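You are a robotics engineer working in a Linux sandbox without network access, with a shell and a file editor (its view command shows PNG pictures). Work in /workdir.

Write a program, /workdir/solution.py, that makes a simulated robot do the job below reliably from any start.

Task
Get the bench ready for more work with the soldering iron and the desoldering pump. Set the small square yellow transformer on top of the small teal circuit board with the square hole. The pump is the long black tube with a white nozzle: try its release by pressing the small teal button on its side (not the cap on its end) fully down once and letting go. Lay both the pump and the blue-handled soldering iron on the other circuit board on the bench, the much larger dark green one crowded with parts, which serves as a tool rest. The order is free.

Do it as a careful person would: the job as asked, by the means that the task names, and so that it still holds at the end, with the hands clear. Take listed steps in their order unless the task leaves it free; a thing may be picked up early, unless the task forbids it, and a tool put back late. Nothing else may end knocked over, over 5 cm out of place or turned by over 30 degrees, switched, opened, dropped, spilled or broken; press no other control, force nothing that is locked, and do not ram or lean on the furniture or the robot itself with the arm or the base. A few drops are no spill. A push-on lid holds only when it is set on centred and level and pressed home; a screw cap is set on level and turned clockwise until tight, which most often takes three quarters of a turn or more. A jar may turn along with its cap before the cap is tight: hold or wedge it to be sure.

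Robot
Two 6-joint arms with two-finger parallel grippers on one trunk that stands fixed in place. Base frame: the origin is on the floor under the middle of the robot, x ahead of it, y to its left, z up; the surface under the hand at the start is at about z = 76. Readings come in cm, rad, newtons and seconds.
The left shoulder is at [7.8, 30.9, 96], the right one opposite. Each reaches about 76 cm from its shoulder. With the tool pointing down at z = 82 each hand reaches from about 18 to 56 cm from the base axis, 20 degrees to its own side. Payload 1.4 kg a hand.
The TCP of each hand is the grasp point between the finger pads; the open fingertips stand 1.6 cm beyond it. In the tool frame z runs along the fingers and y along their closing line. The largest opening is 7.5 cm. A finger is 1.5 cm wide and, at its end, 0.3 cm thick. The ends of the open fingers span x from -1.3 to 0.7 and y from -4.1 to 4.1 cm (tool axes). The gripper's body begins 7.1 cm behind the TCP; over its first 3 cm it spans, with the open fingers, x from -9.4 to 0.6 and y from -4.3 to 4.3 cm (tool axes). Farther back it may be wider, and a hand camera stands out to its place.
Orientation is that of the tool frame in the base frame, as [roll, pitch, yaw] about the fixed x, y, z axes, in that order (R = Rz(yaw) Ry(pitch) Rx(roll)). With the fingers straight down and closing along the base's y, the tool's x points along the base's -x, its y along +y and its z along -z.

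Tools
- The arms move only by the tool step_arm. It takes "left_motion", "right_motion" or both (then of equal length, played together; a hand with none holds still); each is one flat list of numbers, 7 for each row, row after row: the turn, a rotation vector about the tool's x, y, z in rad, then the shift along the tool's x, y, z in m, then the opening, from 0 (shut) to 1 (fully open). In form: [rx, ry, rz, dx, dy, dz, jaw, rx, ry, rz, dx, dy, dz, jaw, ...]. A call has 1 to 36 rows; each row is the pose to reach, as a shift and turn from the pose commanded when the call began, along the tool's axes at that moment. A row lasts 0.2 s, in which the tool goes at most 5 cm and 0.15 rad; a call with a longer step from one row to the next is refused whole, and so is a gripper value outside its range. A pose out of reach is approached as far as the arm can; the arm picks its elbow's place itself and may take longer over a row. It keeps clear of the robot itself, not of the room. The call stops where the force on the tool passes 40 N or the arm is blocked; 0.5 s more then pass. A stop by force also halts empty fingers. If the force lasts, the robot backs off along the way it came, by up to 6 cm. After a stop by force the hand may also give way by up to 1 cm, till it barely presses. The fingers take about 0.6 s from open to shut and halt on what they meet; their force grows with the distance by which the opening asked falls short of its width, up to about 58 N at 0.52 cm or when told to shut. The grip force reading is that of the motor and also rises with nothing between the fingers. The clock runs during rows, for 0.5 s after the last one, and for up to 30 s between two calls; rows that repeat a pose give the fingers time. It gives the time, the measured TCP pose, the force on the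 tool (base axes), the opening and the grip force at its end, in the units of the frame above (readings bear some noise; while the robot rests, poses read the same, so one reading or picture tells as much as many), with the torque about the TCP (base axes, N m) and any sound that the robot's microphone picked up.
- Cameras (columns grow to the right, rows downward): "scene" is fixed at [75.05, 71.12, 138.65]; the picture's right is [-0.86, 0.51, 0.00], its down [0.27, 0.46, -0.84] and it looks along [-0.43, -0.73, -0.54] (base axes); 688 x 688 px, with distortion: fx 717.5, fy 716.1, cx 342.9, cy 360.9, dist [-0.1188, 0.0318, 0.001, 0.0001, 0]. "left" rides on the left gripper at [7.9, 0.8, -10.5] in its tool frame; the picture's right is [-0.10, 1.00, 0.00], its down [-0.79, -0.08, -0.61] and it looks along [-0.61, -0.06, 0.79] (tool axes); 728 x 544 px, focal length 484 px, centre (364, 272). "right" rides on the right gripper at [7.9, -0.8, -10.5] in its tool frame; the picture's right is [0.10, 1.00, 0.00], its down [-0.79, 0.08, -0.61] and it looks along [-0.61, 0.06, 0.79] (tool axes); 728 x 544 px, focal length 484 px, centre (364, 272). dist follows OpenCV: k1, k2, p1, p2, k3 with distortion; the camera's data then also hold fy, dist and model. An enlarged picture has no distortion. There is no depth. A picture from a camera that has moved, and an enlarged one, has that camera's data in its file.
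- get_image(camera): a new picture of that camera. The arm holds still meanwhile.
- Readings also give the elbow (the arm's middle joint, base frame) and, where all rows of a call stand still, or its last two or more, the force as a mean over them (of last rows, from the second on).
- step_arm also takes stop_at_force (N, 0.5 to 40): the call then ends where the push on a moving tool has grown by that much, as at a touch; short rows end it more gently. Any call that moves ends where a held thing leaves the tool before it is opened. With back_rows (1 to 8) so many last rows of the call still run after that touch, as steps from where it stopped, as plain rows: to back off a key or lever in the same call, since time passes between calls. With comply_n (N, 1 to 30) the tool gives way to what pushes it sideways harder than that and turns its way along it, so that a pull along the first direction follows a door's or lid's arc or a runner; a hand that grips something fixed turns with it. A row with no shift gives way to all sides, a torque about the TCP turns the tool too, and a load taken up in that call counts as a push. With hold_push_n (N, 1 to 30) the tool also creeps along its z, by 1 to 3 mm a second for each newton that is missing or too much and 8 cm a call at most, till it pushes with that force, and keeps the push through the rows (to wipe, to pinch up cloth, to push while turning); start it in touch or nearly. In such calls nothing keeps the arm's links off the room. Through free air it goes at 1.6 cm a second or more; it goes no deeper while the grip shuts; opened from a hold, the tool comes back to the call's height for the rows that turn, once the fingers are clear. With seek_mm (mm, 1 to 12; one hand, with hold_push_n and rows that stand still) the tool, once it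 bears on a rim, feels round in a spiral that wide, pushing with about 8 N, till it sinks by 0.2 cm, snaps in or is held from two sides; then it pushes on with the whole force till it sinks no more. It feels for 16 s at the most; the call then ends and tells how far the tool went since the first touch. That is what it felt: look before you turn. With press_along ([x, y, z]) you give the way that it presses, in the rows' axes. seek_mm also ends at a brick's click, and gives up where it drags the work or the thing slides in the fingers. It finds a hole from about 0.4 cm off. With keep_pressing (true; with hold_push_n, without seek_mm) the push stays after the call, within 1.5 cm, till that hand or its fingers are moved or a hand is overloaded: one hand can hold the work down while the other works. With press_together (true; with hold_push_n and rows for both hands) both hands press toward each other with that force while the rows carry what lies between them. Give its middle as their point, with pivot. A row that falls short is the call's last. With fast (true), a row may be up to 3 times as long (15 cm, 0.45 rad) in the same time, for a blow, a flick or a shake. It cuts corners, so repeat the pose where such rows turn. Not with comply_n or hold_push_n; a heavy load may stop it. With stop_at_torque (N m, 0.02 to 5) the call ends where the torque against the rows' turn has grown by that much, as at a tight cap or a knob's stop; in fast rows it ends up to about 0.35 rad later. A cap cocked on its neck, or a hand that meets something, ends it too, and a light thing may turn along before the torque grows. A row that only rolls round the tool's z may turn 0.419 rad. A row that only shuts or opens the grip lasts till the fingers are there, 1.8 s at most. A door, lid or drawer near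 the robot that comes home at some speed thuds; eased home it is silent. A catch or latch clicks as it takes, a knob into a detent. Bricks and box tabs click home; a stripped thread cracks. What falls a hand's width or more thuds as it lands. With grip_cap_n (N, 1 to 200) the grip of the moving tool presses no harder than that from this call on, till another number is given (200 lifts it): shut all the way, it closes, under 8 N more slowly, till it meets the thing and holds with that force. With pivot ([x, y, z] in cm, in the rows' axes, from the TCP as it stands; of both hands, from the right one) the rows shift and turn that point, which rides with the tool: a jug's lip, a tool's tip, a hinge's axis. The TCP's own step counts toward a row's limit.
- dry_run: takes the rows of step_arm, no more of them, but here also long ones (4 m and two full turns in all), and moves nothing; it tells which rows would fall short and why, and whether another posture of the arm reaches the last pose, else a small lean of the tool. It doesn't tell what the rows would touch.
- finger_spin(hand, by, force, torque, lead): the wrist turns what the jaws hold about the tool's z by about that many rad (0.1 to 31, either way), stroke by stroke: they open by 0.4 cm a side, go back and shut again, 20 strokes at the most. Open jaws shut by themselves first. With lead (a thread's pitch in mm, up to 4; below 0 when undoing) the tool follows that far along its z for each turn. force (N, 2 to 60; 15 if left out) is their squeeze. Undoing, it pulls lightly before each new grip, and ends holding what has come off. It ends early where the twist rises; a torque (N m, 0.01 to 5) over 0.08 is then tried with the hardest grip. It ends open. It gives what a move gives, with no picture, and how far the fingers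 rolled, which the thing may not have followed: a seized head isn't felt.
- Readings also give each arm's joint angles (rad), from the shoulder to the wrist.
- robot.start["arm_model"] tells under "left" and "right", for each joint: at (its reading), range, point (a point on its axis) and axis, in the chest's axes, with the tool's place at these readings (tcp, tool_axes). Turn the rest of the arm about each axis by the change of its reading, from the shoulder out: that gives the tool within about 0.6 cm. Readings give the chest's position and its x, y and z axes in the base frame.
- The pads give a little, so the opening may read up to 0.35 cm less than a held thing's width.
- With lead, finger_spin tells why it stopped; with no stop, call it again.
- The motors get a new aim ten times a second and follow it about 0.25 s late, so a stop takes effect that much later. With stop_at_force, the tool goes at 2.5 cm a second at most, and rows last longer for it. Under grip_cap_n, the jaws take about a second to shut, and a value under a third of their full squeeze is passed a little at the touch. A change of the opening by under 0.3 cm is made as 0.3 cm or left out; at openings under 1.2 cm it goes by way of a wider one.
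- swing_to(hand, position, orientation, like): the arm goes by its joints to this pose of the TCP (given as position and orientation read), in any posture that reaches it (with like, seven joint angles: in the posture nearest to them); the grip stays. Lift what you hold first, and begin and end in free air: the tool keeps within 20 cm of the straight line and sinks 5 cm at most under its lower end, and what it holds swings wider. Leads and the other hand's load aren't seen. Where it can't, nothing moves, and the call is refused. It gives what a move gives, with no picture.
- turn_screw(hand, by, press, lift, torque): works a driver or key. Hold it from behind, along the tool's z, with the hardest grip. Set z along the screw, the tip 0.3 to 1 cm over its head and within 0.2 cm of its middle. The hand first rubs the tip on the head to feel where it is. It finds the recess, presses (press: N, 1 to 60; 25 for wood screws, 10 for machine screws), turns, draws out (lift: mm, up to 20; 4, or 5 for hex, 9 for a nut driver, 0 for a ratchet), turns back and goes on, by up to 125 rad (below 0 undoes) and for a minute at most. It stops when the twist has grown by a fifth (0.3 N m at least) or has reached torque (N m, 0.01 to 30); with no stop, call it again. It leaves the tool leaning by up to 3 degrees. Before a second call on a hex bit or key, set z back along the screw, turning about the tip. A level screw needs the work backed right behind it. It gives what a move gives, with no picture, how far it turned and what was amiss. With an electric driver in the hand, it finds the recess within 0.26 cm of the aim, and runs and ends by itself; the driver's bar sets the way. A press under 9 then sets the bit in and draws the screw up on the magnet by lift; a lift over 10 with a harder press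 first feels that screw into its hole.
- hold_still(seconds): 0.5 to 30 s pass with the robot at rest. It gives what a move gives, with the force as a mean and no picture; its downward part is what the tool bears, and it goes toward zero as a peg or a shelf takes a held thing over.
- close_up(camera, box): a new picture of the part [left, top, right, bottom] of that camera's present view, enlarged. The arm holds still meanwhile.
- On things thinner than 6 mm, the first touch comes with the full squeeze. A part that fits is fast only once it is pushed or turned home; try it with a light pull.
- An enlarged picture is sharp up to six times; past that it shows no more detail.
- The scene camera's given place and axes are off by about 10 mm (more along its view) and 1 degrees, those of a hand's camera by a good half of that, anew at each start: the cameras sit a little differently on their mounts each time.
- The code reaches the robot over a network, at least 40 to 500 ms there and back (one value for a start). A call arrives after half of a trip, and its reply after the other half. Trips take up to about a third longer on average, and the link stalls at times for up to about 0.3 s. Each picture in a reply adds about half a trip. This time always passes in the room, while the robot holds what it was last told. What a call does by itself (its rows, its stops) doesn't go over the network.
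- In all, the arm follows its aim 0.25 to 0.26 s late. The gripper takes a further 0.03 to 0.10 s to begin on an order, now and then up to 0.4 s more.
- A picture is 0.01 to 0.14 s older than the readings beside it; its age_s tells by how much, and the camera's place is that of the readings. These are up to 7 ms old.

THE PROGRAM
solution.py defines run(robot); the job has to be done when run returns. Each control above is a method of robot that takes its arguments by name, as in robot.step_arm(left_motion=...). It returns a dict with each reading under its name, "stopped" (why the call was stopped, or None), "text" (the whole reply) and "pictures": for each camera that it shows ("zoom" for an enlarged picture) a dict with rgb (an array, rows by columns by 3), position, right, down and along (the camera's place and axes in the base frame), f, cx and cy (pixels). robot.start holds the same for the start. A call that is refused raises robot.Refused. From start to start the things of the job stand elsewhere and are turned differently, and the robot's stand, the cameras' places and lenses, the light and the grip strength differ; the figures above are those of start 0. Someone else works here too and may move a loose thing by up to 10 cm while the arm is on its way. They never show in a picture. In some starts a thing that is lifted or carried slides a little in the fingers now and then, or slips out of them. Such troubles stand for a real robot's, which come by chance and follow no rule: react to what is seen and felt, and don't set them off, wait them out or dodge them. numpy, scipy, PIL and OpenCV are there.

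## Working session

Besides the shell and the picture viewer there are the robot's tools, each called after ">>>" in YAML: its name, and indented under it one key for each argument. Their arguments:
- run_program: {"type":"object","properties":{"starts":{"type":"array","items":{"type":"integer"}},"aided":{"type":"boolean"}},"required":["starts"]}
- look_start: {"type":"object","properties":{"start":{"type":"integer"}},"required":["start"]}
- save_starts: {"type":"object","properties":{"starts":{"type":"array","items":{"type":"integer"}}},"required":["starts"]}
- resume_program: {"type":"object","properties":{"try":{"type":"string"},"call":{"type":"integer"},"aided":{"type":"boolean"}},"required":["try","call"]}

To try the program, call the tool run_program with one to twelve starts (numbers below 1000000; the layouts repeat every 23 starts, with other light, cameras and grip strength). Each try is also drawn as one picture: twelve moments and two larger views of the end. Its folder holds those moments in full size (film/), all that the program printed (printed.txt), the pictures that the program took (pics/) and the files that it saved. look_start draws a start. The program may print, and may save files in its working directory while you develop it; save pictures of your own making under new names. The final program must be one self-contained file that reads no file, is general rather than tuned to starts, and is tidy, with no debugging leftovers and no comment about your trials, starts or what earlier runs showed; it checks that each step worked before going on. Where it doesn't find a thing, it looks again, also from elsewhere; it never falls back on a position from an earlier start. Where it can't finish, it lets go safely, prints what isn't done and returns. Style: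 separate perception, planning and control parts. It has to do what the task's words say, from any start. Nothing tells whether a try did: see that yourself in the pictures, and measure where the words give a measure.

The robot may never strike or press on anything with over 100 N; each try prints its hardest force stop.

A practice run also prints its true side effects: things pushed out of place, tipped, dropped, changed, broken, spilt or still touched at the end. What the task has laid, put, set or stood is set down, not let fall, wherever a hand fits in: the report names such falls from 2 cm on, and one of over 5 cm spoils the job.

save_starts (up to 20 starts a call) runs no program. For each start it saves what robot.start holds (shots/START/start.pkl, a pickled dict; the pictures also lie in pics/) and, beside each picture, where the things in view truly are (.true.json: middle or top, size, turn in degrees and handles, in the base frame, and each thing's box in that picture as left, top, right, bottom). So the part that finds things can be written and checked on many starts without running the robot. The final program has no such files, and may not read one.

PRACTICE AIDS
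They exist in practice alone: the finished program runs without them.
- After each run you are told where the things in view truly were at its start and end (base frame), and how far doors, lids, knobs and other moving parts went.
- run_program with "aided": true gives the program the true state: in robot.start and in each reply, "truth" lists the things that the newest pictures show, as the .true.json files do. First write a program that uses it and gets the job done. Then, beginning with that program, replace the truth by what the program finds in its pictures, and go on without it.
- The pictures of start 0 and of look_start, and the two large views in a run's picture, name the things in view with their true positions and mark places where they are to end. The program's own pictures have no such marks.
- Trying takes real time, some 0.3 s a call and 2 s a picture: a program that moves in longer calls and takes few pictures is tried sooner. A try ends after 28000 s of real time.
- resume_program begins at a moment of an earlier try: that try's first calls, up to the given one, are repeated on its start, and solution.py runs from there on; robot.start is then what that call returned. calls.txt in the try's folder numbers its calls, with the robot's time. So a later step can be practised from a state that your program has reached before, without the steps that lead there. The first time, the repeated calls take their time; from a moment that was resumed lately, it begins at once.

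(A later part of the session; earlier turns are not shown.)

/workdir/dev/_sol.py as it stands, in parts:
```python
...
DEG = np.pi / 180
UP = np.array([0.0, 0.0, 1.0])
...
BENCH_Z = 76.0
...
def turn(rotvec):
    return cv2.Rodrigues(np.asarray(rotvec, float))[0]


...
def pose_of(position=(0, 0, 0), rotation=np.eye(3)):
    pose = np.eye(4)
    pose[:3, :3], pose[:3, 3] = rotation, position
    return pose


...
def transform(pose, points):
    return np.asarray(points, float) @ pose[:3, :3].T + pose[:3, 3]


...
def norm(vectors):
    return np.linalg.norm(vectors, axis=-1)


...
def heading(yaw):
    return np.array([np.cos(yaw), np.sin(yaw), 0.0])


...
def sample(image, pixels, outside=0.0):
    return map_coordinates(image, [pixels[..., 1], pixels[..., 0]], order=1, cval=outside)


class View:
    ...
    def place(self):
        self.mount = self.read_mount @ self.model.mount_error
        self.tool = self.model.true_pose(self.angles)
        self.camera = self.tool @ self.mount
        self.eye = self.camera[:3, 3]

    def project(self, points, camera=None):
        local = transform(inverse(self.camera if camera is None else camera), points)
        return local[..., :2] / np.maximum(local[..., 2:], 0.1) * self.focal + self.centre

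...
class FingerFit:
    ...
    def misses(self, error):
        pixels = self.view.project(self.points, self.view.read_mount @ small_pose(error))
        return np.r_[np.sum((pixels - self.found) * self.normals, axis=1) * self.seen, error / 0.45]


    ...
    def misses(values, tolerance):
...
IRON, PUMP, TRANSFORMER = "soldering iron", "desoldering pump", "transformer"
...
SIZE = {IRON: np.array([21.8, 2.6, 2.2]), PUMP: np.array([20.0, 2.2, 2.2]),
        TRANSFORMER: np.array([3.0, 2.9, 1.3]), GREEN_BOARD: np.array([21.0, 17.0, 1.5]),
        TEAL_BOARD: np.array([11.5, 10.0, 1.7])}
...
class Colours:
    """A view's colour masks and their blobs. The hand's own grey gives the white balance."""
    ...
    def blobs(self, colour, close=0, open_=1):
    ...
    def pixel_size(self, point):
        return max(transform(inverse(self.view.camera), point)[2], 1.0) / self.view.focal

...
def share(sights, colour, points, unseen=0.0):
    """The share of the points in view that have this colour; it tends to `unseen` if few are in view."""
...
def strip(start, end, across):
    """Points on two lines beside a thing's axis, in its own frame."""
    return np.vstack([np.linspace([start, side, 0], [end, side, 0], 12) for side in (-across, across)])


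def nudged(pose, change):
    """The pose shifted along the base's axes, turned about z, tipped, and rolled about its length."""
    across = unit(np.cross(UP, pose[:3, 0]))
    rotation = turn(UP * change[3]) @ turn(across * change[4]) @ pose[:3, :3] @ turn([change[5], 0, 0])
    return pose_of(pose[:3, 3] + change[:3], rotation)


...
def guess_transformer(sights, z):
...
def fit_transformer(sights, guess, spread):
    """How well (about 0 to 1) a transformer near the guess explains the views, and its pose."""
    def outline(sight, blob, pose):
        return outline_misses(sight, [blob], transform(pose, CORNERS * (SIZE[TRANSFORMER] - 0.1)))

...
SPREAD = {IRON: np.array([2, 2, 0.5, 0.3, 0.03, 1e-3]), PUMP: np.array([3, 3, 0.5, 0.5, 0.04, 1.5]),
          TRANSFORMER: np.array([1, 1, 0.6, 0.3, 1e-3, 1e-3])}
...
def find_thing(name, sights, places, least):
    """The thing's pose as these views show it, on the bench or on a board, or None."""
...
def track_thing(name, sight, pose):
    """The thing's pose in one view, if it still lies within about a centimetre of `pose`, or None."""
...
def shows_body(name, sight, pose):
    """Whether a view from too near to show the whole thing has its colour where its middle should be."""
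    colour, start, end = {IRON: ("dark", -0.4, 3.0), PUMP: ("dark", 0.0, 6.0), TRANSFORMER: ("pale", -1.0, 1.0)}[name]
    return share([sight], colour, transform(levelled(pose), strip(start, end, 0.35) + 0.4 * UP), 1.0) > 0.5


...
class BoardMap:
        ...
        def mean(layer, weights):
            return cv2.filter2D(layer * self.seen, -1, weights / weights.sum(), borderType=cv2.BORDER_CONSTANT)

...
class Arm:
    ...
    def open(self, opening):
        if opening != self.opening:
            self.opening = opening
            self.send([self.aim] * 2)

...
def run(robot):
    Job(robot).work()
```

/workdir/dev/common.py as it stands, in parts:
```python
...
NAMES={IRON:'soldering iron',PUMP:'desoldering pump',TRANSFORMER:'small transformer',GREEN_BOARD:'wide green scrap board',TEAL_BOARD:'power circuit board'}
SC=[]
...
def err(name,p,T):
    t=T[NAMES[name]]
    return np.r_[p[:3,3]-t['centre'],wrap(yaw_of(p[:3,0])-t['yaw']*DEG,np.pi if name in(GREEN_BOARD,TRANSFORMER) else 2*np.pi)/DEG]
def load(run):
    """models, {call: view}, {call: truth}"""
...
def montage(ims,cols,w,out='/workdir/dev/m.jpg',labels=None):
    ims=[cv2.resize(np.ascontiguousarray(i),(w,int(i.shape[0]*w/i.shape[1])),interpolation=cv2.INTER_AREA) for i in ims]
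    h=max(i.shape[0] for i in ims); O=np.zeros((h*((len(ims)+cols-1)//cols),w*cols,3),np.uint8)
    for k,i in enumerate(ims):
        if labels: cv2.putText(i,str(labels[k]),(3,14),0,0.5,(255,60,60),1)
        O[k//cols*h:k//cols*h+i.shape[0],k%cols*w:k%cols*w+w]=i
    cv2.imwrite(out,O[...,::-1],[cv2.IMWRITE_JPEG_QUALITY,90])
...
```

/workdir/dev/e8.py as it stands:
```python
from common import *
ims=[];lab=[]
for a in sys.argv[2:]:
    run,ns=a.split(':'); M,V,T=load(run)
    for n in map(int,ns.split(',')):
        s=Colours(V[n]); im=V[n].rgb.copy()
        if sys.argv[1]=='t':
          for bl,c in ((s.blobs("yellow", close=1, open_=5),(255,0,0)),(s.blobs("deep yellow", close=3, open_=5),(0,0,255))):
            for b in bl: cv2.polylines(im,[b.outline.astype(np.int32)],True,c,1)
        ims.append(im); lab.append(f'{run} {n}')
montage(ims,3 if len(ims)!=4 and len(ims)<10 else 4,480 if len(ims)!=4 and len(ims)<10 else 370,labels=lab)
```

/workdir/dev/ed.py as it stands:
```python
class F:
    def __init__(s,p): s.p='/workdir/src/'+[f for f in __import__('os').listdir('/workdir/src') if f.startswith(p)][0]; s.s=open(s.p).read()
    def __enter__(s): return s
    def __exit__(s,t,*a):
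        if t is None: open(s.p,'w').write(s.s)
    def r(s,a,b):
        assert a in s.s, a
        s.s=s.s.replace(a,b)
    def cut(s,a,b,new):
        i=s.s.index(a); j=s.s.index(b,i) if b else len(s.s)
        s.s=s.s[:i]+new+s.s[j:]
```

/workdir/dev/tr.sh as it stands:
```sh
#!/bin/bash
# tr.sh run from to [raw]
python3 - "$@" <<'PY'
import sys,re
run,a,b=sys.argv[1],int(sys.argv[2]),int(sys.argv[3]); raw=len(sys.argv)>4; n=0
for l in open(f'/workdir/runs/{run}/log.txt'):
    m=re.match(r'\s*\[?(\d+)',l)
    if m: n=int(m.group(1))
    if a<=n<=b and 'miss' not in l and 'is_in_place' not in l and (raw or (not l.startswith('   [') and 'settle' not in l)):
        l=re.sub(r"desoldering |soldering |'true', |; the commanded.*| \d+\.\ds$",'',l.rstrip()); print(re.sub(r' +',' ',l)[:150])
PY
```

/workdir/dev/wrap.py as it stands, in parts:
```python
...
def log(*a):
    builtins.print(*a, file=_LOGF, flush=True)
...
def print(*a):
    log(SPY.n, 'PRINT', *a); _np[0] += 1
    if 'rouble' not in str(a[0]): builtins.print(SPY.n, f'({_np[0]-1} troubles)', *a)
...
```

View /workdir/dev/m0.jpg

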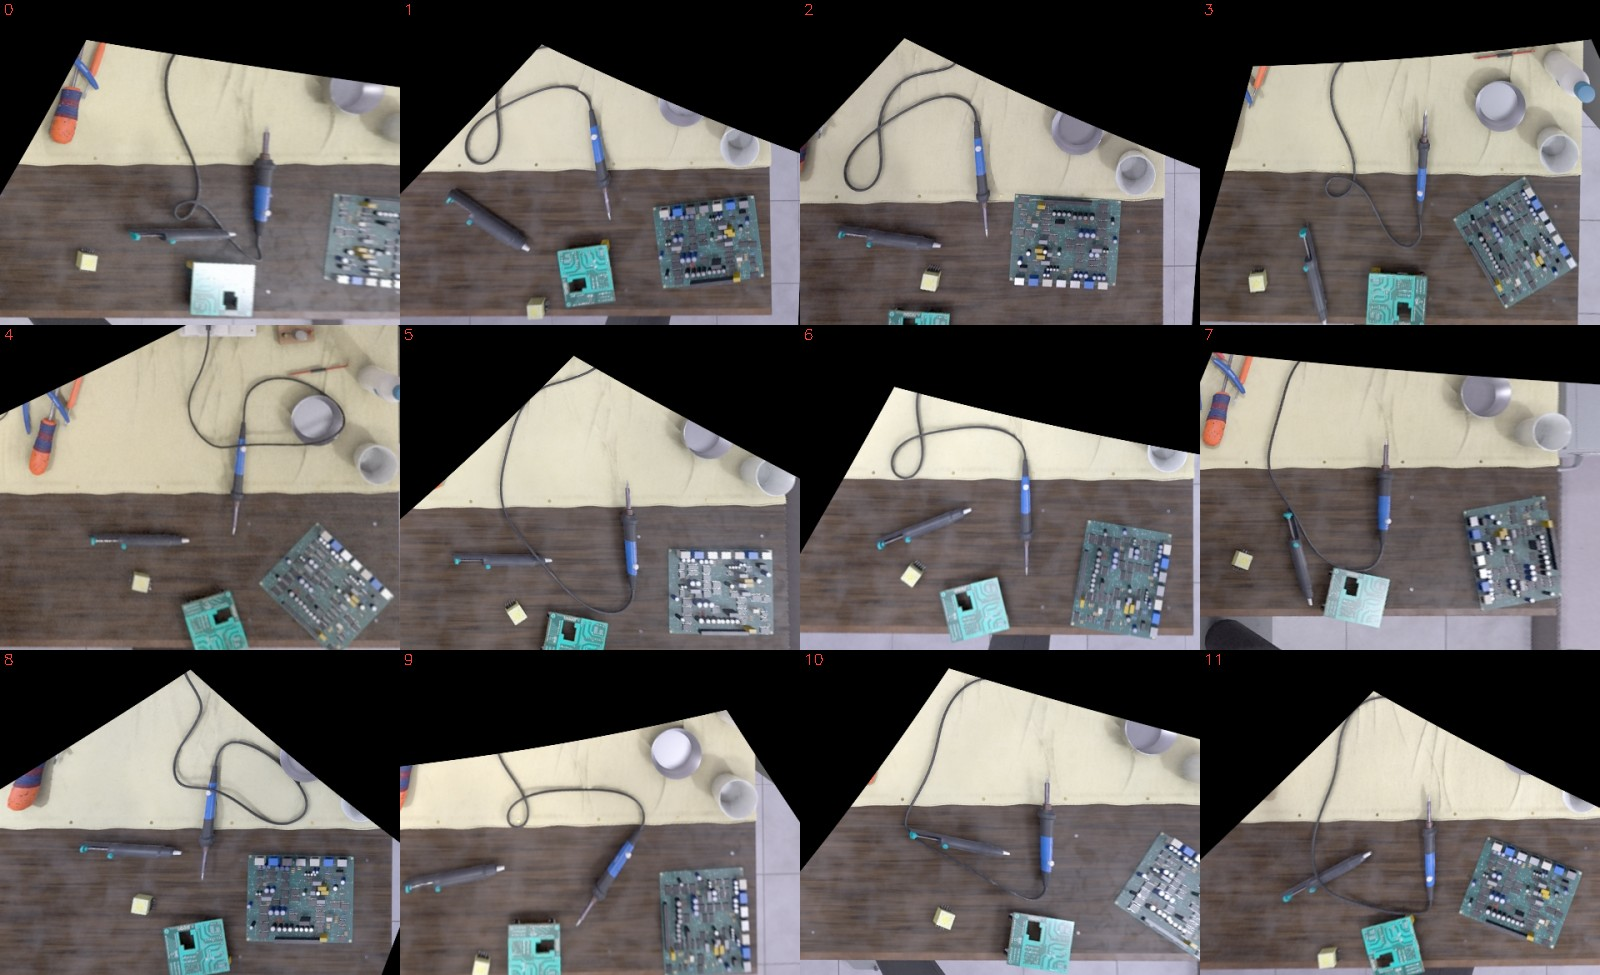

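View /workdir/dev/m1.jpg

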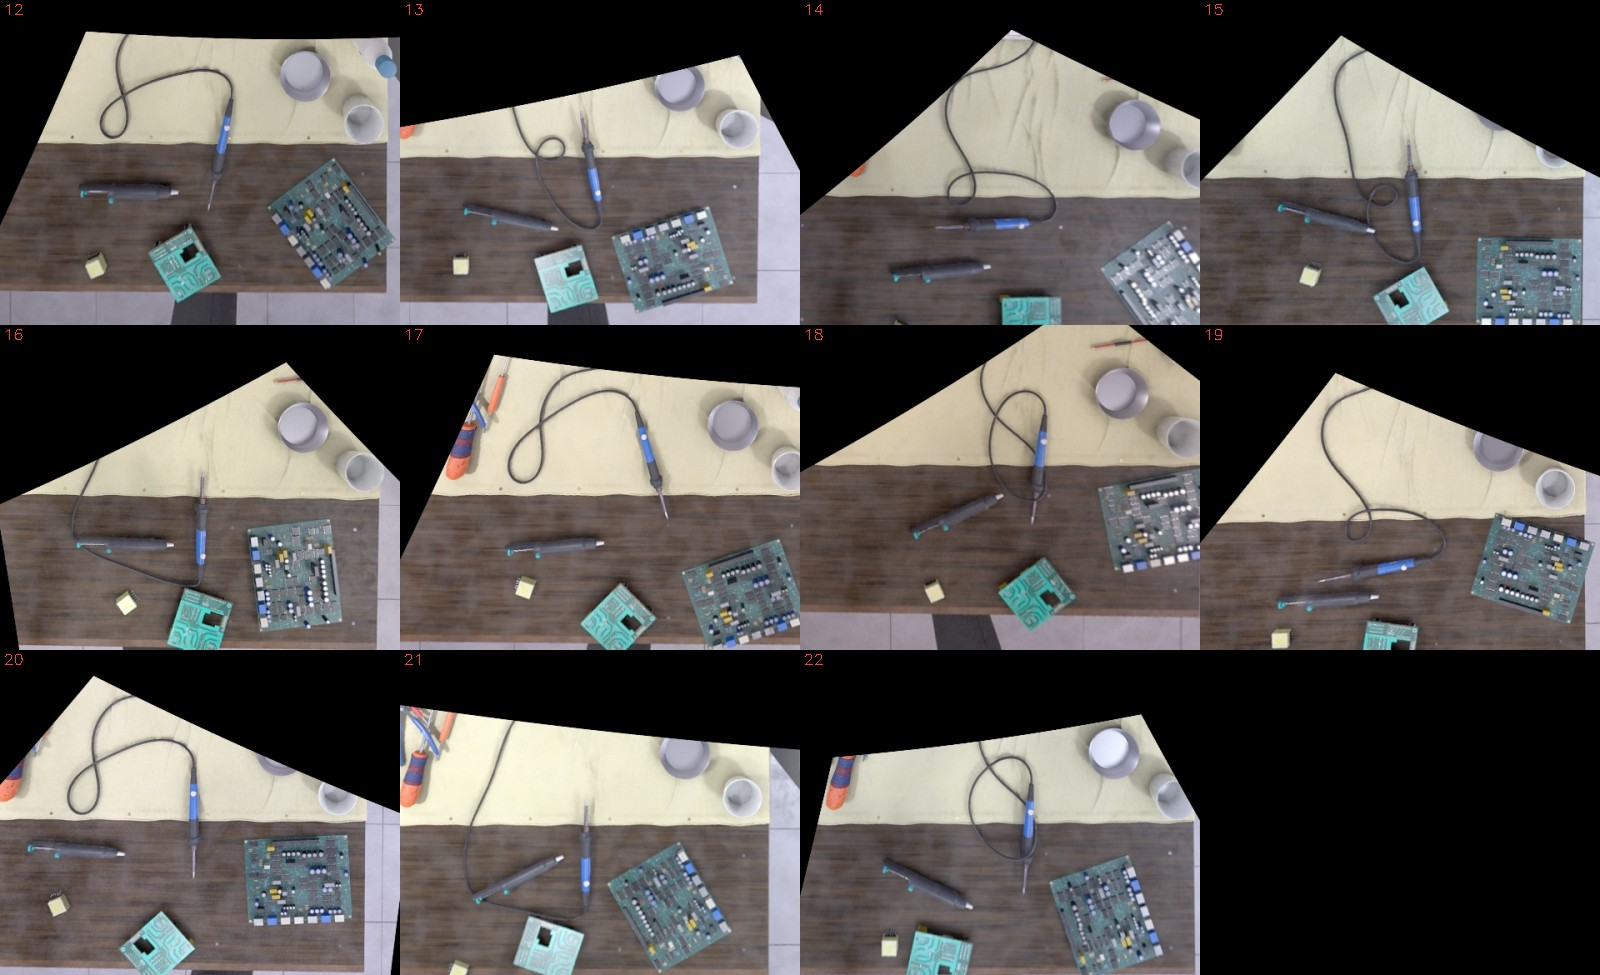

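```bash
cd /workdir/dev && for r in 009_start2 009_start3 009_start9 010_start0 010_start1 010_start4 010_start5 010_start6 010_start7 010_start8 010_start10 010_start11 010_start12; do echo "== $r"; ./tr.sh $r 0 520 | grep -E "False|None|\[0\.[0-4]|\[-" | grep -v -E "agrees|lower" | cut -c1-135 | head -8;  grep -E "grip_cap_n': (40|50)" ../runs/$r/log.txt | sed -E 's/.*grip_cap_n.: ([0-9]+).* w (.*)/\1: \2/' | tr '\n' ' '; echo; done
```

```text
== 009_start2
59 track_thing iron None [0.0] ([57.3, 0.5, 77.1], -173.0)
65 plan_set_down iron [-0.45 (47.00,-16.91,78.17|y-94 e-30 r180)] 
144 track_thing pump (39.90,16.07,77.21|y-77 e1 r114) [0.48] ([39.8, 16.0, 77.1], -77.0)
188 track_thing pump (39.59,16.04,77.21|y-77 e1 r111) [0.48] ([39.5, 16.0, 77.1], -77.0)
232 track_thing pump (39.59,15.98,77.21|y-78 e1 r113) [0.48] ([39.6, 15.9, 77.1], -78.0)
304 plan_set_down pump [0.08 (41.65,-16.01,78.17|y-94 e0 r180)] 
304 plan_set_down pump [0.08 (41.63,-16.25,78.22|y-94 e-15 r180)] 
304 plan_set_down pump [0.08 (41.61,-16.53,78.17|y-94 e-30 r180)] 
40: 2.05 34.1    40: 2.03 34.4    40: 2.03 34.4    40: 2.03 33.5    40: 2.11 34.2    50: 2.26 45.0    40: 2.03 34.3    
== 009_start3
calibrated 14.3 [-0.76 -2.22 1.71 2.88 -0.36 1.99] [ 1.16 -0.79 0.77 -1.25 -0.82 1.49]
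62 plan_set_down iron [0.22 (44.11,-28.84,78.17|y-146 e-30 r180)] 
133 plan_set_down pump [0.20 (37.24,-26.97,78.20|y-146 e-5 r180)] 
134 plan_set_down pump [0.20 (37.24,-26.97,78.20|y-146 e-5 r180)] 
173 note transformer False (34.35,25.10,76.75|y9 e-0 r-0) [0.23] ([35.7, 24.5, 76.6], 8.0)
173 note transformer True (34.35,25.15,76.76|y8 e-0 r-0) [0.23] ([35.7, 24.5, 76.6], 8.0)
190 plan_set_down transformer [0.00 (33.25,-1.45,79.57|y135 e0 r180)] 
40: 2.05 37.9    50: 2.32 48.2    
== 009_start9
calibrated 13.9 [ 0.93 -1.29 0.74 -0.12 1.04 0.54] [-0.88 -1.3 1.21 1.28 -2.79 -2.44]
62 plan_set_down iron [-0.09 (36.09,-26.93,78.17|y-178 e0 r180)] 
128 plan_set_down pump [0.00 (35.91,-21.53,78.17|y-178 e0 r180)] 
128 plan_set_down pump [0.00 (35.67,-21.54,78.22|y-178 e-15 r180)] 
128 plan_set_down pump [0.00 (35.38,-21.55,78.17|y-178 e-30 r180)] 
128 plan_set_down pump [0.00 (35.41,-21.55,78.17|y-178 e0 r180)] 
128 plan_set_down pump [0.00 (35.17,-21.56,78.22|y-178 e-15 r180)] 
128 plan_set_down pump [0.00 (34.88,-21.57,78.17|y-178 e-30 r180)] 
40: 2.02 38.8    50: 2.29 50.8    40: 2.1 39.7    
== 010_start0
39 note transformer True (38.79,20.97,76.76|y171 e-0 r0) [0.25] ([38.5, 20.9, 76.6], 172.0)
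63 plan_set_down iron [-0.22 (45.12,-36.35,78.22|y86 e-15 r180)] 
168 track_thing transformer None [0.12] ([38.5, 20.9, 76.6], 172.0)
168 note transformer False (38.80,20.95,76.76|y172 e-0 r0) [0.15] ([38.5, 20.9, 76.6], 172.0)
185 track_thing transformer None [0.0] ([38.5, 20.9, 76.6], 172.0)
185 note transformer False (38.79,20.95,76.76|y171 e-0 r0) [0.0] ([38.5, 20.9, 76.6], 172.0)
202 track_thing transformer None [0.13] ([38.5, 20.9, 76.6], 172.0)
202 note transformer False (38.83,20.95,76.76|y172 e-0 r0) [0.13] ([38.5, 20.9, 76.6], 172.0)
40: 2.04 34.7    50: 2.28 45.9    
== 010_start1
calibrated 15.4 [-1.06 -1.81 1.4 1.32 0.3 -1.91] [ 1.78 -1.76 0.69 -4.38 -1.39 3.58]
59 track_thing iron None [0.0] ([59.1, -0.8, 77.1], -170.0)
65 plan_set_down iron [-0.19 (45.27,-22.04,78.13|y-82 e-35 r180)] 
130 plan_set_down pump [0.24 (39.44,-22.17,78.17|y-82 e0 r180)] 
130 plan_set_down pump [0.24 (39.47,-22.40,78.22|y-82 e-15 r180)] 
130 plan_set_down pump [0.25 (39.51,-22.69,78.17|y-82 e-30 r180)] 
130 plan_set_down pump [0.25 (39.51,-22.66,78.17|y-82 e0 r180)] 
130 plan_set_down pump [0.25 (39.54,-22.90,78.22|y-82 e-15 r180)] 
40: 2.02 36.5    50: 2.3 52.8    40: 2.05 36.9    40: 2.89 32.0    
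== 010_start4
calibrated 14.4 [-0.59 -1.63 1.13 0.44 -2.95 -1.97] [ 0.76 -1.34 1.15 -0.6 1.43 2.77]
39 note iron True (65.41,-7.79,77.20|y172 e9 r0) [0.49] ([65.5, -7.7, 77.1], 173.0)
57 track_thing iron None [0.0] ([65.5, -7.7, 77.1], 173.0)
61 plan_set_down iron [-0.58 (43.28,-28.37,78.09|y-134 e-40 r180)] 
129 plan_set_down pump [0.01 (39.90,-24.10,78.17|y-134 e0 r180)] 
129 plan_set_down pump [0.01 (39.74,-24.27,78.22|y-134 e-15 r180)] 
129 plan_set_down pump [0.01 (39.54,-24.48,78.17|y-134 e-30 r180)] 
129 plan_set_down pump [0.01 (39.55,-24.46,78.17|y-134 e0 r180)] 
40: 2.08 35.5    50: 2.29 46.5    40: 2.05 35.1    40: 2.08 34.8    
== 010_start5
65 plan_set_down iron [-0.04 (41.11,-26.74,78.22|y88 e-10 r180)] 
131 plan_set_down pump [0.22 (35.67,-27.71,78.17|y-92 e0 r180)] 
131 plan_set_down pump [0.23 (35.67,-27.94,78.22|y-92 e-15 r180)] 
131 plan_set_down pump [0.23 (35.66,-28.23,78.17|y-92 e-30 r180)] 
131 plan_set_down pump [0.23 (35.66,-28.20,78.17|y-92 e0 r180)] 
131 plan_set_down pump [0.24 (35.65,-28.44,78.22|y-92 e-15 r180)] 
131 plan_set_down pump [0.24 (35.64,-28.73,78.17|y-92 e-30 r180)] 
149 plan_set_down pump [0.23 (35.66,-28.23,78.17|y-92 e-30 r180)] 
40: 2.13 38.7    50: 2.32 50.9    40: 2.05 38.1    
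== 010_start6
57 track_thing iron (55.54,-7.04,77.17|y-177 e4 r-0) [0.44] ([55.4, -6.8, 77.1], -178.0)
64 plan_set_down iron [-0.02 (40.91,-28.28,78.22|y170 e-15 r180)] 
109 track_thing pump None [0.0] ([53.1, 13.4, 77.1], -69.0)
135 plan_set_down pump [0.00 (42.08,-23.00,78.17|y170 e0 r180)] 
135 plan_set_down pump [0.00 (41.85,-22.96,78.22|y170 e-15 r180)] 
135 plan_set_down pump [0.00 (41.56,-22.91,78.17|y170 e-30 r180)] 
135 plan_set_down pump [0.00 (41.59,-22.92,78.17|y170 e0 r180)] 
135 plan_set_down pump [0.00 (41.35,-22.87,78.22|y170 e-15 r180)] 
40: 2.07 34.0    50: 2.29 46.7    40: 2.07 34.8    
== 010_start7
calibrated 14.9 [ 1.46 -1.39 0.4 -2.38 -0.12 -0.4 ] [-1.12 -1.8 1.62 0.95 -0.12 -0.49]
66 plan_set_down iron [-0.13 (43.36,-29.38,78.17|y-170 e-30 r180)] 
163 measure_held_pump pump None [0.45] ([40.1, 0.7, 81.3], -133.0)
169 measure_held_pump pump None [0.45] ([40.1, 0.7, 81.3], -134.0)
175 measure_held_pump pump None [0.45] ([40.1, 0.7, 81.3], -134.0)
219 track_thing pump (40.37,-0.52,77.12|y-136 e-0 r-112) [0.47] ([40.6, 0.4, 77.1], -135.0)
291 track_thing transformer (43.65,29.19,76.75|y158 e0 r-0) [0.24] ([43.2, 30.2, 76.6], -20.0)
298 track_thing transformer None [0.19] ([43.2, 30.2, 76.6], -20.0)
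40: 2.05 34.8    40: 2.03 35.1    50: 2.27 45.4    
== 010_start8
calibrated 14.9 [-0.42 -1.35 1.17 0.45 0.51 0.37] [ 1.68 -0.55 1.27 -2.42 3.31 -1.19]
52 note iron False (78.81,32.98,77.20|y48 e4 r0) [0.21] ([58.9, -4.0, 77.1], 176.0)
52 note iron True (97.78,45.39,78.57|y19 e-2 r-0) [0.21] ([58.9, -4.0, 77.1], 176.0)
52 note iron False (97.78,45.39,78.57|y19 e-2 r-0) [0.0] ([58.9, -4.0, 77.1], 176.0)
119 track_thing iron None [0.0] ([58.9, -4.0, 77.1], 176.0)
124 plan_set_down iron [-0.26 (45.90,-23.03,78.20|y-90 e-25 r180)] 
168 track_thing pump None [0.0] ([53.4, 11.3, 77.1], -93.0)
190 plan_set_down pump [0.17 (40.50,-22.60,78.17|y-90 e0 r180)] 
40: 2.07 37.2    50: 2.29 53.4    40: 2.11 37.3    
== 010_start10
calibrated 14.8 [-0.36 -0.98 1.37 1.19 1.86 1.05] [ 1.35 -1.81 1.63 -3.72 -1.25 1.55]
103 note pump True (61.15,-16.99,77.20|y27 e0 r105) [0.49] ([60.7, -17.1, 77.1], 20.0)
113 track_thing pump None [0.0] ([60.7, -17.1, 77.1], 20.0)
113 note pump False (61.16,-15.43,76.96|y21 e1 r-15) [0.0] ([60.7, -17.1, 77.1], 20.0)
129 track_thing pump None [0.0] ([60.7, -17.1, 77.1], 20.0)
129 note pump False (61.07,-15.47,76.97|y21 e0 r-18) [0.0] ([60.7, -17.1, 77.1], 20.0)
150 track_thing pump None [0.18] ([60.7, -17.1, 77.1], 20.0)
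207 plan_set_down transformer [0.00 (33.94,-6.02,79.57|y127 e0 r180)] 
40: 2.1 35.4    
== 010_start11
calibrated 14.9 [ 0.81 -1.86 1.76 0.44 0.48 -2.21] [-0.62 -0.83 1.52 2.86 -1.2 0.73]
171 track_thing pump None [0.0] ([46.6, 12.6, 77.1], -63.0)
171 note pump False (45.09,12.37,77.27|y-63 e1 r42) [0.0] ([46.6, 12.6, 77.1], -63.0)
195 track_thing pump None [0.0] ([46.6, 12.6, 77.1], -63.0)
215 plan_set_down pump [0.06 (37.20,-26.33,78.17|y-112 e0 r180)] 
215 plan_set_down pump [0.07 (37.11,-26.55,78.22|y-112 e-15 r180)] 
215 plan_set_down pump [0.07 (37.00,-26.82,78.17|y-112 e-30 r180)] 
215 plan_set_down pump [0.07 (37.01,-26.79,78.17|y-112 e0 r180)] 
40: 2.11 37.4    50: 2.41 50.0    40: 2.11 38.4    
== 010_start12
calibrated 14.7 [-0.39 -1.22 0.73 -1.98 0.62 0.31] [ 0.89 -0.7 0.52 -4.8 -0.79 -2.98]
57 track_thing iron None [0.0] ([60.8, -6.1, 77.1], 168.0)
64 plan_set_down iron [-0.53 (47.74,-31.20,78.13|y-142 e-35 r180)] 
134 plan_set_down pump [0.01 (45.31,-26.56,78.17|y-142 e0 r180)] 
134 plan_set_down pump [0.01 (45.12,-26.71,78.22|y-142 e-15 r180)] 
134 plan_set_down pump [0.01 (44.89,-26.89,78.17|y-142 e-30 r180)] 
134 plan_set_down pump [0.01 (44.91,-26.87,78.17|y-142 e0 r180)] 
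134 plan_set_down pump [0.01 (44.73,-27.02,78.22|y-142 e-15 r180)] 
40: 2.06 35.7    50: 2.3 46.1    40: 2.11 35.3    
```

```bash
cd /workdir/dev && sed -i "s/and 'is_in_place' not in l/and 'is_in_place' not in l and not ('plan_set_down' in l and l.split()[:4]==prev)/; s/^    if a<=n<=b/    if l.strip()=='': continue\n    if a<=n<=b/" tr.sh && python - <<'E'
s=open('tr.sh').read()
s=s.replace("n=0\n","n=0; prev=[]\n").replace("[:150])\n","[:150]); prev=l.split()[:2]\n").replace("l.split()[:4]==prev","l.split()[:2]==prev")
open('tr.sh','w').write(s)
E
./tr.sh 010_start8 39 125 | head -30; ls ../runs/009_start3/v1[67]*; OMP_NUM_THREADS=1 python e8.py t 010_start0:168,185,202 009_start3:169,171,173 010_start7:291,298 010_start8:52
```

```text
calibrated 14.9 [-0.42 -1.35 1.17 0.45 0.51 0.37] [ 1.68 -0.55 1.27 -2.42 3.31 -1.19]
39 note iron True (78.81,32.98,77.20|y48 e4 r0) [0.53] ([58.9, -4.0, 77.1], 176.0)
39 note pump True (52.99,11.52,77.00|y-92 e1 r31) [0.96] ([53.4, 11.3, 77.1], -93.0)
39 note transformer True (42.26,9.25,76.74|y82 e-0 r-0) [0.71] ([42.7, 9.0, 76.6], 80.0)
39 note green board True (43.20,-21.80,76.75|y90 e0 r0) [0.86] ([43.5, -21.8, 76.8], 89.0)
39 note teal board True (34.40,-2.20,76.85|y-80 e0 r0) [0.74] ([34.7, -2.2, 76.9], -80.0)
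45 note green board True (43.20,-21.80,76.75|y90 e0 r0) [0.85] ([43.5, -21.8, 76.8], 89.0)
52 note iron False (78.81,32.98,77.20|y48 e4 r0) [0.21] ([58.9, -4.0, 77.1], 176.0)
52 note iron True (97.78,45.39,78.57|y19 e-2 r-0) [0.21] ([58.9, -4.0, 77.1], 176.0)
52 note iron False (97.78,45.39,78.57|y19 e-2 r-0) [0.0] ([58.9, -4.0, 77.1], 176.0)
88 note iron True (58.79,-3.69,77.22|y177 e10 r-0) [0.5] ([58.9, -4.0, 77.1], 176.0)
94 note iron True (51.19,-28.15,76.86|y-75 e-29 r-0) [0.61] ([58.9, -4.0, 77.1], 176.0)
100 note iron True (58.90,-3.66,77.24|y-177 e12 r-0) [0.66] ([58.9, -4.0, 77.1], 176.0)
100 PRINT Trouble: the iron is not to be found
107 note green board True (43.20,-21.80,76.75|y90 e0 r0) [0.84] ([43.5, -21.8, 76.8], 89.0)
113 note iron True (58.76,-3.64,77.21|y178 e9 r-0) [0.63] ([58.9, -4.0, 77.1], 176.0)
113 plan_grasp iron [right G(0.3,180,25,5)] 
116 track_thing iron (58.94,-3.77,77.21|y176 e9 r0) [0.64] ([58.9, -4.0, 77.1], 176.0)
119 track_thing iron None [0.0] ([58.9, -4.0, 77.1], 176.0)
124 plan_set_down iron [-0.26 (45.90,-23.03,78.20|y-90 e-25 r180)] 
../runs/009_start3/v161.jpg
../runs/009_start3/v163.jpg
../runs/009_start3/v165.jpg
../runs/009_start3/v169.jpg
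../runs/009_start3/v171.jpg
../runs/009_start3/v173.jpg
../runs/009_start3/v175.jpg
../runs/009_start3/v177.jpg
../runs/009_start3/v179.jpg
```

View /workdir/dev/m.jpg

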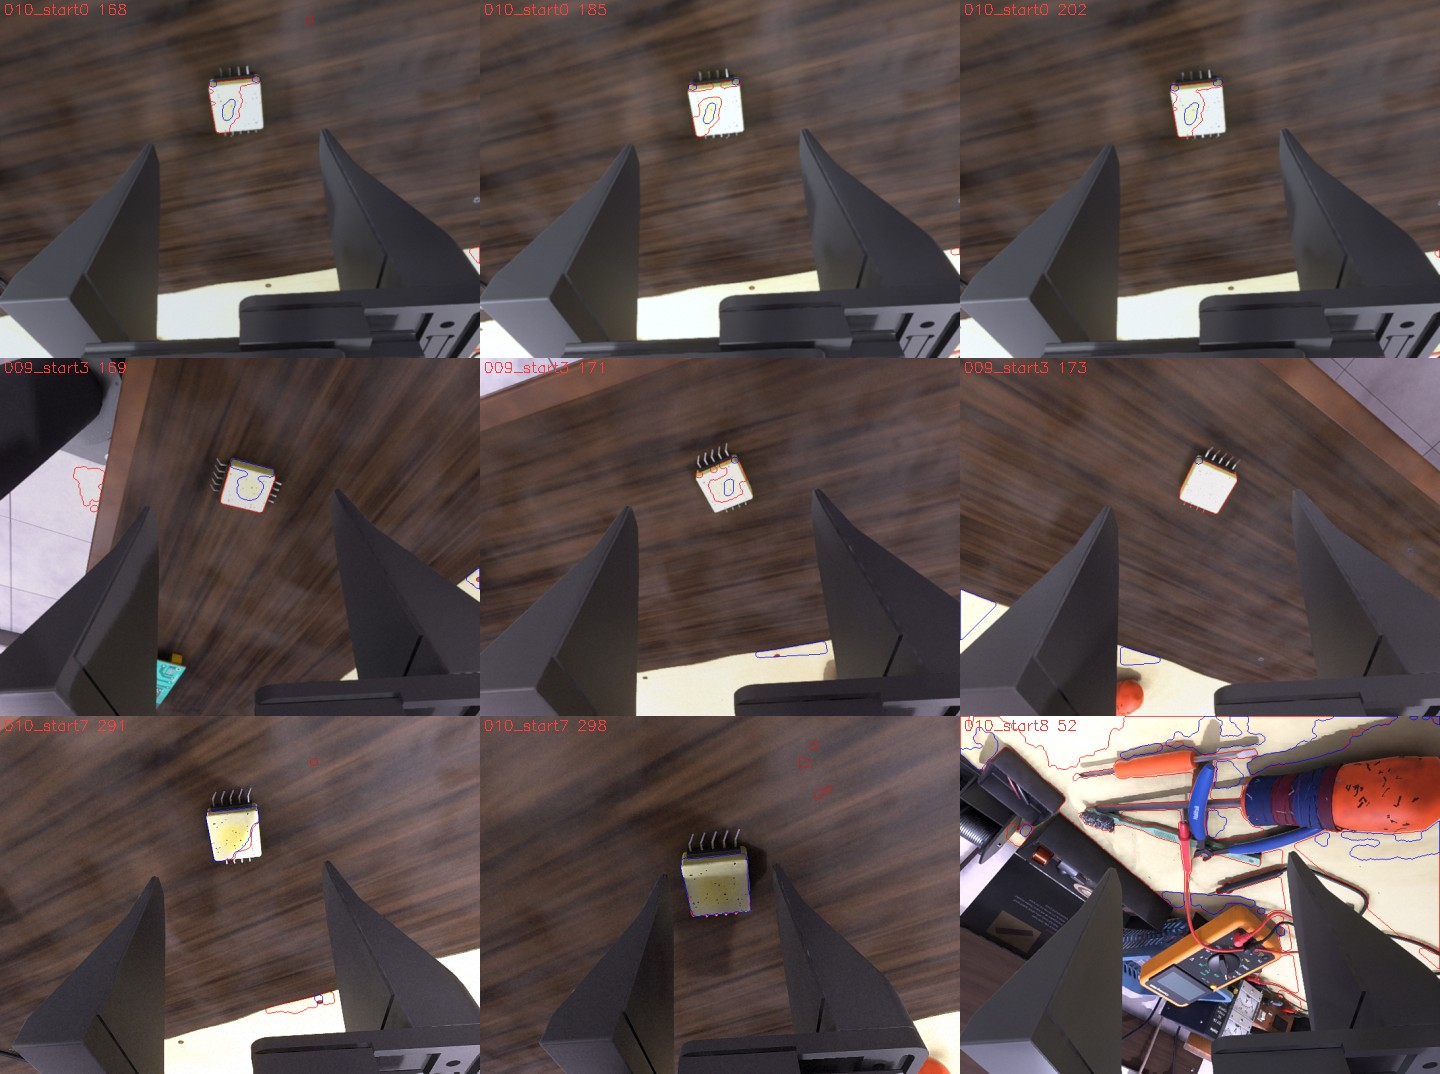

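```bash
cd /workdir/dev && cat > reg.py <<'E'
"""reg.py name(i|p|t) runglob... : replays note/track calls; prints the doubtful ones"""
from common import *
import re
from multiprocessing import Pool
name={'i':IRON,'p':PUMP,'t':TRANSFORMER}[sys.argv[1]]
def parse(s):
    m=re.search(r'\(([-\d.]+),([-\d.]+),([-\d.]+)\|y(-?\d+) e(-?\d+) r(-?\d+)\)',s)
    if not m: return None
    x,y,z,a,e,r=map(float,m.groups()); return pose_of((x,y,z),turn([0,0,a*DEG])@turn([0,-e*DEG,0])@turn([r*DEG,0,0]))
def one(run):
    M,V,T=load(run); pics=[]; last=[]; P={}; out=[]; st=[]; miss=0; seen=set()
    for l in open(run+'/log.txt'):
        m=re.match(r'\s+\[(\d+)\] picture',l)
        if m: pics.append(int(m.group(1))); continue
        m=re.match(r'(\d+) (\w+) ',l)
        if not m or m.group(2) in('settle','lower'): continue
        n=int(m.group(1))
        if n>700: break
        if pics: last,pics=pics,[]
        what=next((k for k in SIZE if l.startswith(f'{n} {m.group(2)} {k}')),None)
        if m.group(2) not in('note','track_thing'): continue
        if what==name and (n not in seen) and miss<5 and T[n]:
            seen.add(n); S=[Colours(V[k]) for k in last if k in V]
            old=P.get(name)
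            p=find_thing(name,S,P,0.1) if m.group(2)=='note' else track_thing(name,S[0],P[name])
            sc=SC[0] if SC else -9
            t=T[n][NAMES[name]]; vis=sum(sample(s.view.free,s.view.project(np.array([t['centre']]))).sum()>0 for s in S)
            if t['centre'][2]<70: miss+=1
            e=None if p is None else err(name,p,T[n])
            if e is not None and name==TRANSFORMER and m.group(2)!='note': e[3]=(e[3]+45)%90-45
            bad=(p is None and vis) or (p is not None and (norm(e[:2])>2.3 or abs(e[2])>0.7 or abs(e[3])>5 or sc<(0.45 if len(S)<9 else 0.2)))
            if p is not None and not bad: st.append([sc,*abs(e[2:])])
            if bad: out.append(f"{run.split('/')[-1]} {n} {m.group(2)[:4]}{len(S)} vis{vis} sc{sc} {e} z{t['centre'][2]}"+(f' body {shows_body(name,S[0],old)}' if m.group(2)!='note' else ''))
        if what and parse(l) is not None: P[what]=parse(l)
    return out,st
runs=sorted(r for g in sys.argv[2:] for r in glob.glob(f'/workdir/runs/{g}'))
with Pool(2) as p: R=p.map(one,runs,1)
for o,_ in R:
    for l in o: print(l)
st=np.array([x for _,s in R for x in s]); print(len(st),'good; score,|dz|,|dyaw| mean',st.mean(0),'pct10/90',np.percentile(st[:,0],10),np.percentile(st[:,1:],90,axis=0))
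E
cat > /tmp/e.py <<'E'
from ed import F
with F('30') as f:
    f.r('''            "pale": (green > 110) & (red > 0.8 * green),
''','')
    f.r('''        yellow = (red > 0.83 * green) & (red < 1.08 * green) & (green > 70) & (green > 1.07 * blue) & (red > blue)
''','''        yellow = (red > 0.83 * green) & (red < 1.08 * green) & (green > 70) & (green > 1.07 * blue) & (red > blue)
        white = (green > 130) & (red > 0.85 * green) & (blue > 0.8 * green)
''')
    f.r('''"white": (green > 130) & (red > 0.85 * green) & (blue > 0.8 * green),''','''"white": white,''')
    f.r('''            "deep yellow"''','''            "pale": yellow | white & (green > 165),
            "deep yellow"''')
    f.r('''    fit = least_squares(lambda change: np.r_[misses(nudged(guess, change * spread)), change],
                        np.zeros(6), loss="soft_l1", max_nfev=30)
    return nudged(guess, fit.x * spread)
''','''    def weighed(change):
        miss = misses(nudged(guess, change * spread))
        return np.r_[miss * np.sqrt(2 / (1 + np.hypot(1, miss))), change]

    return nudged(guess, least_squares(weighed, np.zeros(6), max_nfev=30).x * spread)
''')
    f.r('''    return sight.blobs("yellow", close=1, open_=5) + sight.blobs("deep yellow", close=3, open_=5)
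''','''    return [blob for colour, close in (("pale", 1), ("yellow", 1), ("deep yellow", 3))
            for blob in sight.blobs(colour, close, open_=5)]
''')
    f.r('''    guesses = [pose for floor in (0.1, 1.4) for pose in guess(sights, BENCH_Z + floor + SIZE[name][2] / 2)]
''','''    guesses = [pose for floor in (0.1, 1.4) for pose in guess(sights, BENCH_Z + floor + SIZE[name][2] / 2)]
''')
    f.r('''                if least < blob.area * self.pixel_size(place) ** 2 < most and norm(place - self.view.eye) < 55]''',
    '''                if least < blob.area * self.pixel_size(place) ** 2 < most
                and norm(place - self.view.eye) < 55 and norm(place[:2]) < WORK_RADIUS]''')
    f.r('''CORNERS = np''','''WORK_RADIUS = 78.0
CORNERS = np''')
E
PYTHONPATH=. python /tmp/e.py; export OMP_NUM_THREADS=1 OPENBLAS_NUM_THREADS=1; time python reg.py t '009*' '010*'; time python reg.py i '009*' '010*'
```

```text
010_start0 294 trac1 vis1 sc0.0 None z76.6 body False
010_start11 39 note18 vis4 sc0.4 [ 41.32 -39.45   1.85 -69.92] z76.6
010_start5 284 note18 vis3 sc0.0 None z5.2
010_start5 326 note18 vis4 sc0.14 [ 53.88 -28.96  71.55 -15.12] z5.2
010_start7 522 note18 vis1 sc0.0 None z0.6
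010_start7 564 note18 vis1 sc0.0 None z0.6
109 good; score,|dz|,|dyaw| mean [0.73 0.19 0.93] pct10/90 0.64 [0.29 1.91]
009_start2 59 trac1 vis1 sc0.0 None z77.1 body True
010_start1 59 trac1 vis1 sc0.0 None z77.1 body True
010_start11 58 trac1 vis1 sc0.6 [-0.34 -0.24  0.1  -5.48] z77.1 body True
010_start12 57 trac1 vis1 sc0.0 None z77.1 body True
010_start4 57 trac1 vis1 sc0.0 None z77.1 body True
010_start8 100 note3 vis2 sc0.79 [-0.    0.35  0.12  7.17] z77.1
010_start8 119 trac1 vis1 sc0.0 None z77.1 body True
93 good; score,|dz|,|dyaw| mean [0.77 0.15 1.08] pct10/90 0.652 [0.29 2.2 ]
real	0m54.472s
user	1m32.775s
sys	0m2.591s

real	2m7.483s
user	3m52.071s
sys	0m1.833s
```

```bash
cd /workdir/dev && cat > t.py <<'E'
from common import *
M,V,T=load('010_start11'); S={n:Colours(V[n]) for n in V if n<=39}
t=T[39][NAMES[TRANSFORMER]]; print(t['centre'])
G=[g for z in (76.75,78.05) for g in guess_transformer(list(S.values()),z)]
for g in G:
    sc,p=fit_transformer(list(S.values()),g,SPREAD[TRANSFORMER]); print(g[:3,3],round(sc,2),p[:3,3])
ims=[];lab=[]
for n,s in S.items():
    px=s.view.project(np.array([28,12.8,76.7]))
    if 0<px[0]<728 and 0<px[1]<544:
        im=s.view.rgb.copy()
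        for bl,c in ((s.blobs("pale", 1,5),(255,0,0)),(s.blobs("deep yellow", 3,5),(0,0,255))):
            for b in bl: cv2.polylines(im,[b.outline.astype(np.int32)],True,c,1)
        cv2.circle(im,tuple(px.astype(int)),3,(0,255,0),1)
        ims.append(cv2.getRectSubPix(im,(200,200),tuple(px))); lab.append(n)
montage(ims,5,280,labels=lab)
E
OMP_NUM_THREADS=1 python t.py
```

```text
[29.5, 12.7, 76.6]
[27.96 12.87 76.75] 0.3 [27.97 12.86 76.97]
[56.53 39.92 76.75] 0.19 [54.41 37.85 78.36]
[27.82 12.01 76.75] 0.29 [27.98 12.86 76.97]
[ 56.28 -10.49  76.75] -1.33 [ 55.7  -10.88  77.63]
[27.63 12.92 78.05] 0.29 [27.98 12.86 76.98]
[71.53 25.84 78.05] -0.28 [69.8  25.19 78.59]
[28.38 13.35 78.05] 0.29 [27.98 12.86 76.98]
[54.76 38.35 78.05] 0.32 [53.47 36.99 79.05]
[27.59 13.72 78.05] 0.29 [27.98 12.86 76.98]
[ 54.76 -10.62  78.05] -1.3 [ 55.35 -10.94  77.94]
[ 71.31 -27.05  78.05] 0.4 [ 70.82 -26.75  78.45]
```

View /workdir/dev/m.jpg

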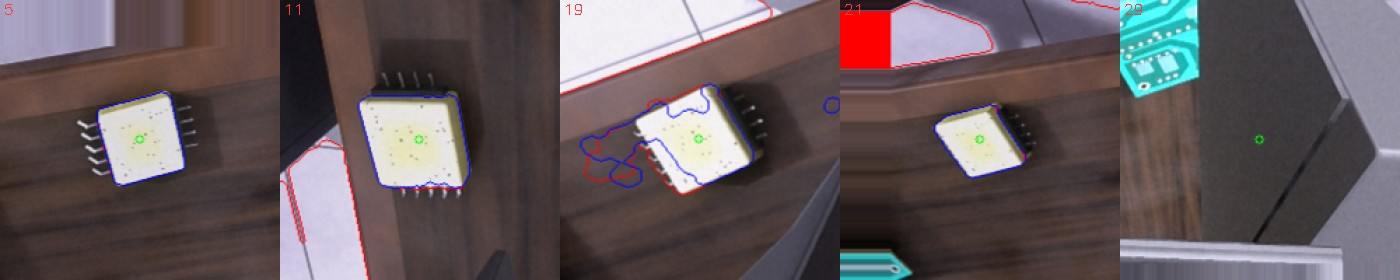

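```bash
cd /workdir/dev && cat > /tmp/e.py <<'E'
from ed import F
with F('30') as f:
    f.r('''        white = (green > 130) & (red > 0.85 * green) & (blue > 0.8 * green)
''','''        pale = (green > 125) & (red > 0.8 * green) & (red < 1.15 * green)
''')
    f.r('''"white": white,''','''"white": (green > 130) & (red > 0.85 * green) & (blue > 0.8 * green),''')
    f.r('''            "pale": yellow | white & (green > 165),
''','''            "pale": pale,
            "cream": pale | yellow,
''')
    f.r('''    pale = share(sights, "pale", transform(pose, strip(-1.0, 1.0, 0.8) + [0, 0, 0.5]))
    score = pale - 0.3 * np.mean(abs(misses(pose))) - 0.2 * (len(shown) < min(2, len(sights)))
''','''    cream = share(sights, "cream", transform(pose, strip(-1.0, 1.0, 0.8) + 0.5 * UP))
    yellow = share(sights, "yellow", transform(pose, strip(-0.6, 0.6, 0.3) + 0.5 * UP))
    around = share(sights, "cream", transform(pose, [3.2 * heading(angle) for angle in np.arange(0, 6.2, 0.3)]))
    score = cream - 0.3 * np.mean(np.minimum(abs(misses(pose)), 5)) - max(0, 0.2 - yellow) - 0.3 * around
    score -= 0.2 * (len(shown) < min(2, len(sights)))
''')
    f.r('''TRANSFORMER: ("pale", -1.0, 1.0)}[name]''','''TRANSFORMER: ("cream", -1, 1)}[name]''')
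E
PYTHONPATH=. python /tmp/e.py; export OMP_NUM_THREADS=1 OPENBLAS_NUM_THREADS=1; python t.py; time python reg.py t '009*' '010*' '006*'; time python reg.py p '009*' '010*'
```

```text
[29.5, 12.7, 76.6]
[27.95 12.88 76.75] 0.62 [28.   12.87 76.87]
[56.53 39.92 76.75] 0.09 [54.41 37.85 78.36]
[27.82 12.01 76.75] 0.62 [27.99 12.87 76.88]
[33.97  4.4  76.75] -1.14 [35.25  6.06 73.84]
[ 56.28 -10.49  76.75] 0.0 [ 56.03 -10.85  77.37]
[ 30.34 -32.36  76.75] -0.38 [ 30.64 -32.55  76.59]
[ 21.7  -20.    76.75] -0.58 [ 21.45 -20.43  78.29]
[27.63 12.93 78.05] 0.61 [28.   12.87 76.88]
[71.53 25.84 78.05] -0.25 [69.8  25.19 78.59]
[28.25 13.26 78.05] 0.62 [28.   12.87 76.88]
[54.76 38.35 78.05] 0.07 [53.63 37.21 78.89]
[27.59 13.72 78.05] 0.62 [28.   12.87 76.88]
[ 54.76 -10.62  78.05] -0.02 [ 55.63 -10.93  77.69]
[ 71.31 -27.05  78.05] 0.15 [ 70.82 -26.75  78.45]
[ 22.01 -20.32  78.05] -0.61 [ 21.75 -20.61  79.38]
010_start0 294 trac1 vis1 sc0.0 None z76.6 body False
010_start1 342 note3 vis3 sc0.71 [ 0.14  1.5   0.29 88.54] z78.3
010_start5 284 note18 vis3 sc0.0 None z5.2
010_start5 326 note18 vis4 sc0.0 None z5.2
010_start7 319 trac1 vis1 sc0.41 [ 0.61 -1.08  0.15 -2.61] z76.6 body True
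010_start7 522 note18 vis1 sc0.0 None z0.6
010_start7 564 note18 vis1 sc0.0 None z0.6
108 good; score,|dz|,|dyaw| mean [0.72 0.19 0.88] pct10/90 0.61 [0.3  1.76]
009_start2 352 note3 vis3 sc0.0 None z77.1
009_start2 483 trac1 vis1 sc0.0 None z77.1 body True
010_start1 176 note3 vis3 sc0.22 [  1.07   2.55   0.1  -16.52] z77.1
010_start1 224 trac1 vis1 sc0.44 [0.2  1.3  0.09 2.99] z77.1 body True
010_start1 253 note3 vis3 sc0.21 [  -1.91    4.62   -1.78 -139.42] z78.6
010_start1 368 note3 vis3 sc0.44 [ 0.6  -6.2   0.96 -7.84] z78.6
010_start1 374 note3 vis3 sc0.41 [ 1.    1.81 -0.48 13.6 ] z78.6
010_start1 380 note3 vis3 sc0.38 [ 2.11 -1.74 -1.55 20.71] z78.6
010_start1 399 note3 vis3 sc0.42 [ 0.87 -6.16  0.91 -6.76] z78.6
010_start1 405 note3 vis3 sc0.33 [ 2.4   0.9  -2.79 17.11] z78.6
010_start1 442 note18 vis4 sc0.24 [  -1.4     5.38   -1.6  -145.79] z78.6
010_start1 448 note3 vis3 sc0.2 [  -1.68    4.89   -2.12 -142.14] z78.6
010_start1 485 note18 vis4 sc0.28 [ 2.83 -1.45 -1.73 25.28] z78.6
010_start1 504 note3 vis3 sc0.31 [ 0.78  1.33 -0.03  3.44] z78.6
010_start1 548 note3 vis3 sc0.21 [  -1.55    5.18   -0.31 -145.15] z78.6
010_start1 554 note3 vis3 sc0.29 [ 0.65 -0.55  0.56 20.64] z78.6
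010_start1 591 note18 vis4 sc0.28 [ 3.31 -4.83 -1.68 25.37] z78.6
010_start1 597 note3 vis3 sc0.3 [ 2.3  -5.15 -1.62 19.11] z78.6
010_start1 634 note18 vis4 sc0.23 [ 3.3  -4.8  -1.68 25.68] z78.6
010_start1 653 note3 vis3 sc0.37 [ 0.87  1.27 -0.1   3.95] z78.6
010_start1 691 note3 vis3 sc0.46 [ 0.83 -6.13  0.91 -6.82] z78.6
010_start1 697 note3 vis3 sc0.34 [ 2.17  0.83 -2.58 15.98] z78.6
010_start10 103 note3 vis1 sc0.49 [0.45 0.11 0.1  6.59] z77.1
010_start10 150 trac1 vis1 sc0.13 None z77.1 body True
010_start11 171 trac1 vis1 sc0.0 None z77.1 body True
010_start11 195 trac1 vis1 sc0.0 None z77.1 body True
010_start4 175 trac1 vis1 sc0.24 [-0.1   0.16 -0.02 -3.01] z78.2 body True
010_start4 212 trac1 vis1 sc0.0 None z77.1 body True
010_start6 109 trac1 vis1 sc0.0 None z77.1 body True
010_start8 168 trac1 vis1 sc0.0 None z77.1 body True
135 good; score,|dz|,|dyaw| mean [0.82 0.1  0.83] pct10/90 0.554 [0.18 1.79]
real	0m56.487s
user	1m37.433s
sys	0m1.984s

real	1m45.746s
user	3m24.674s
sys	0m1.669s
```

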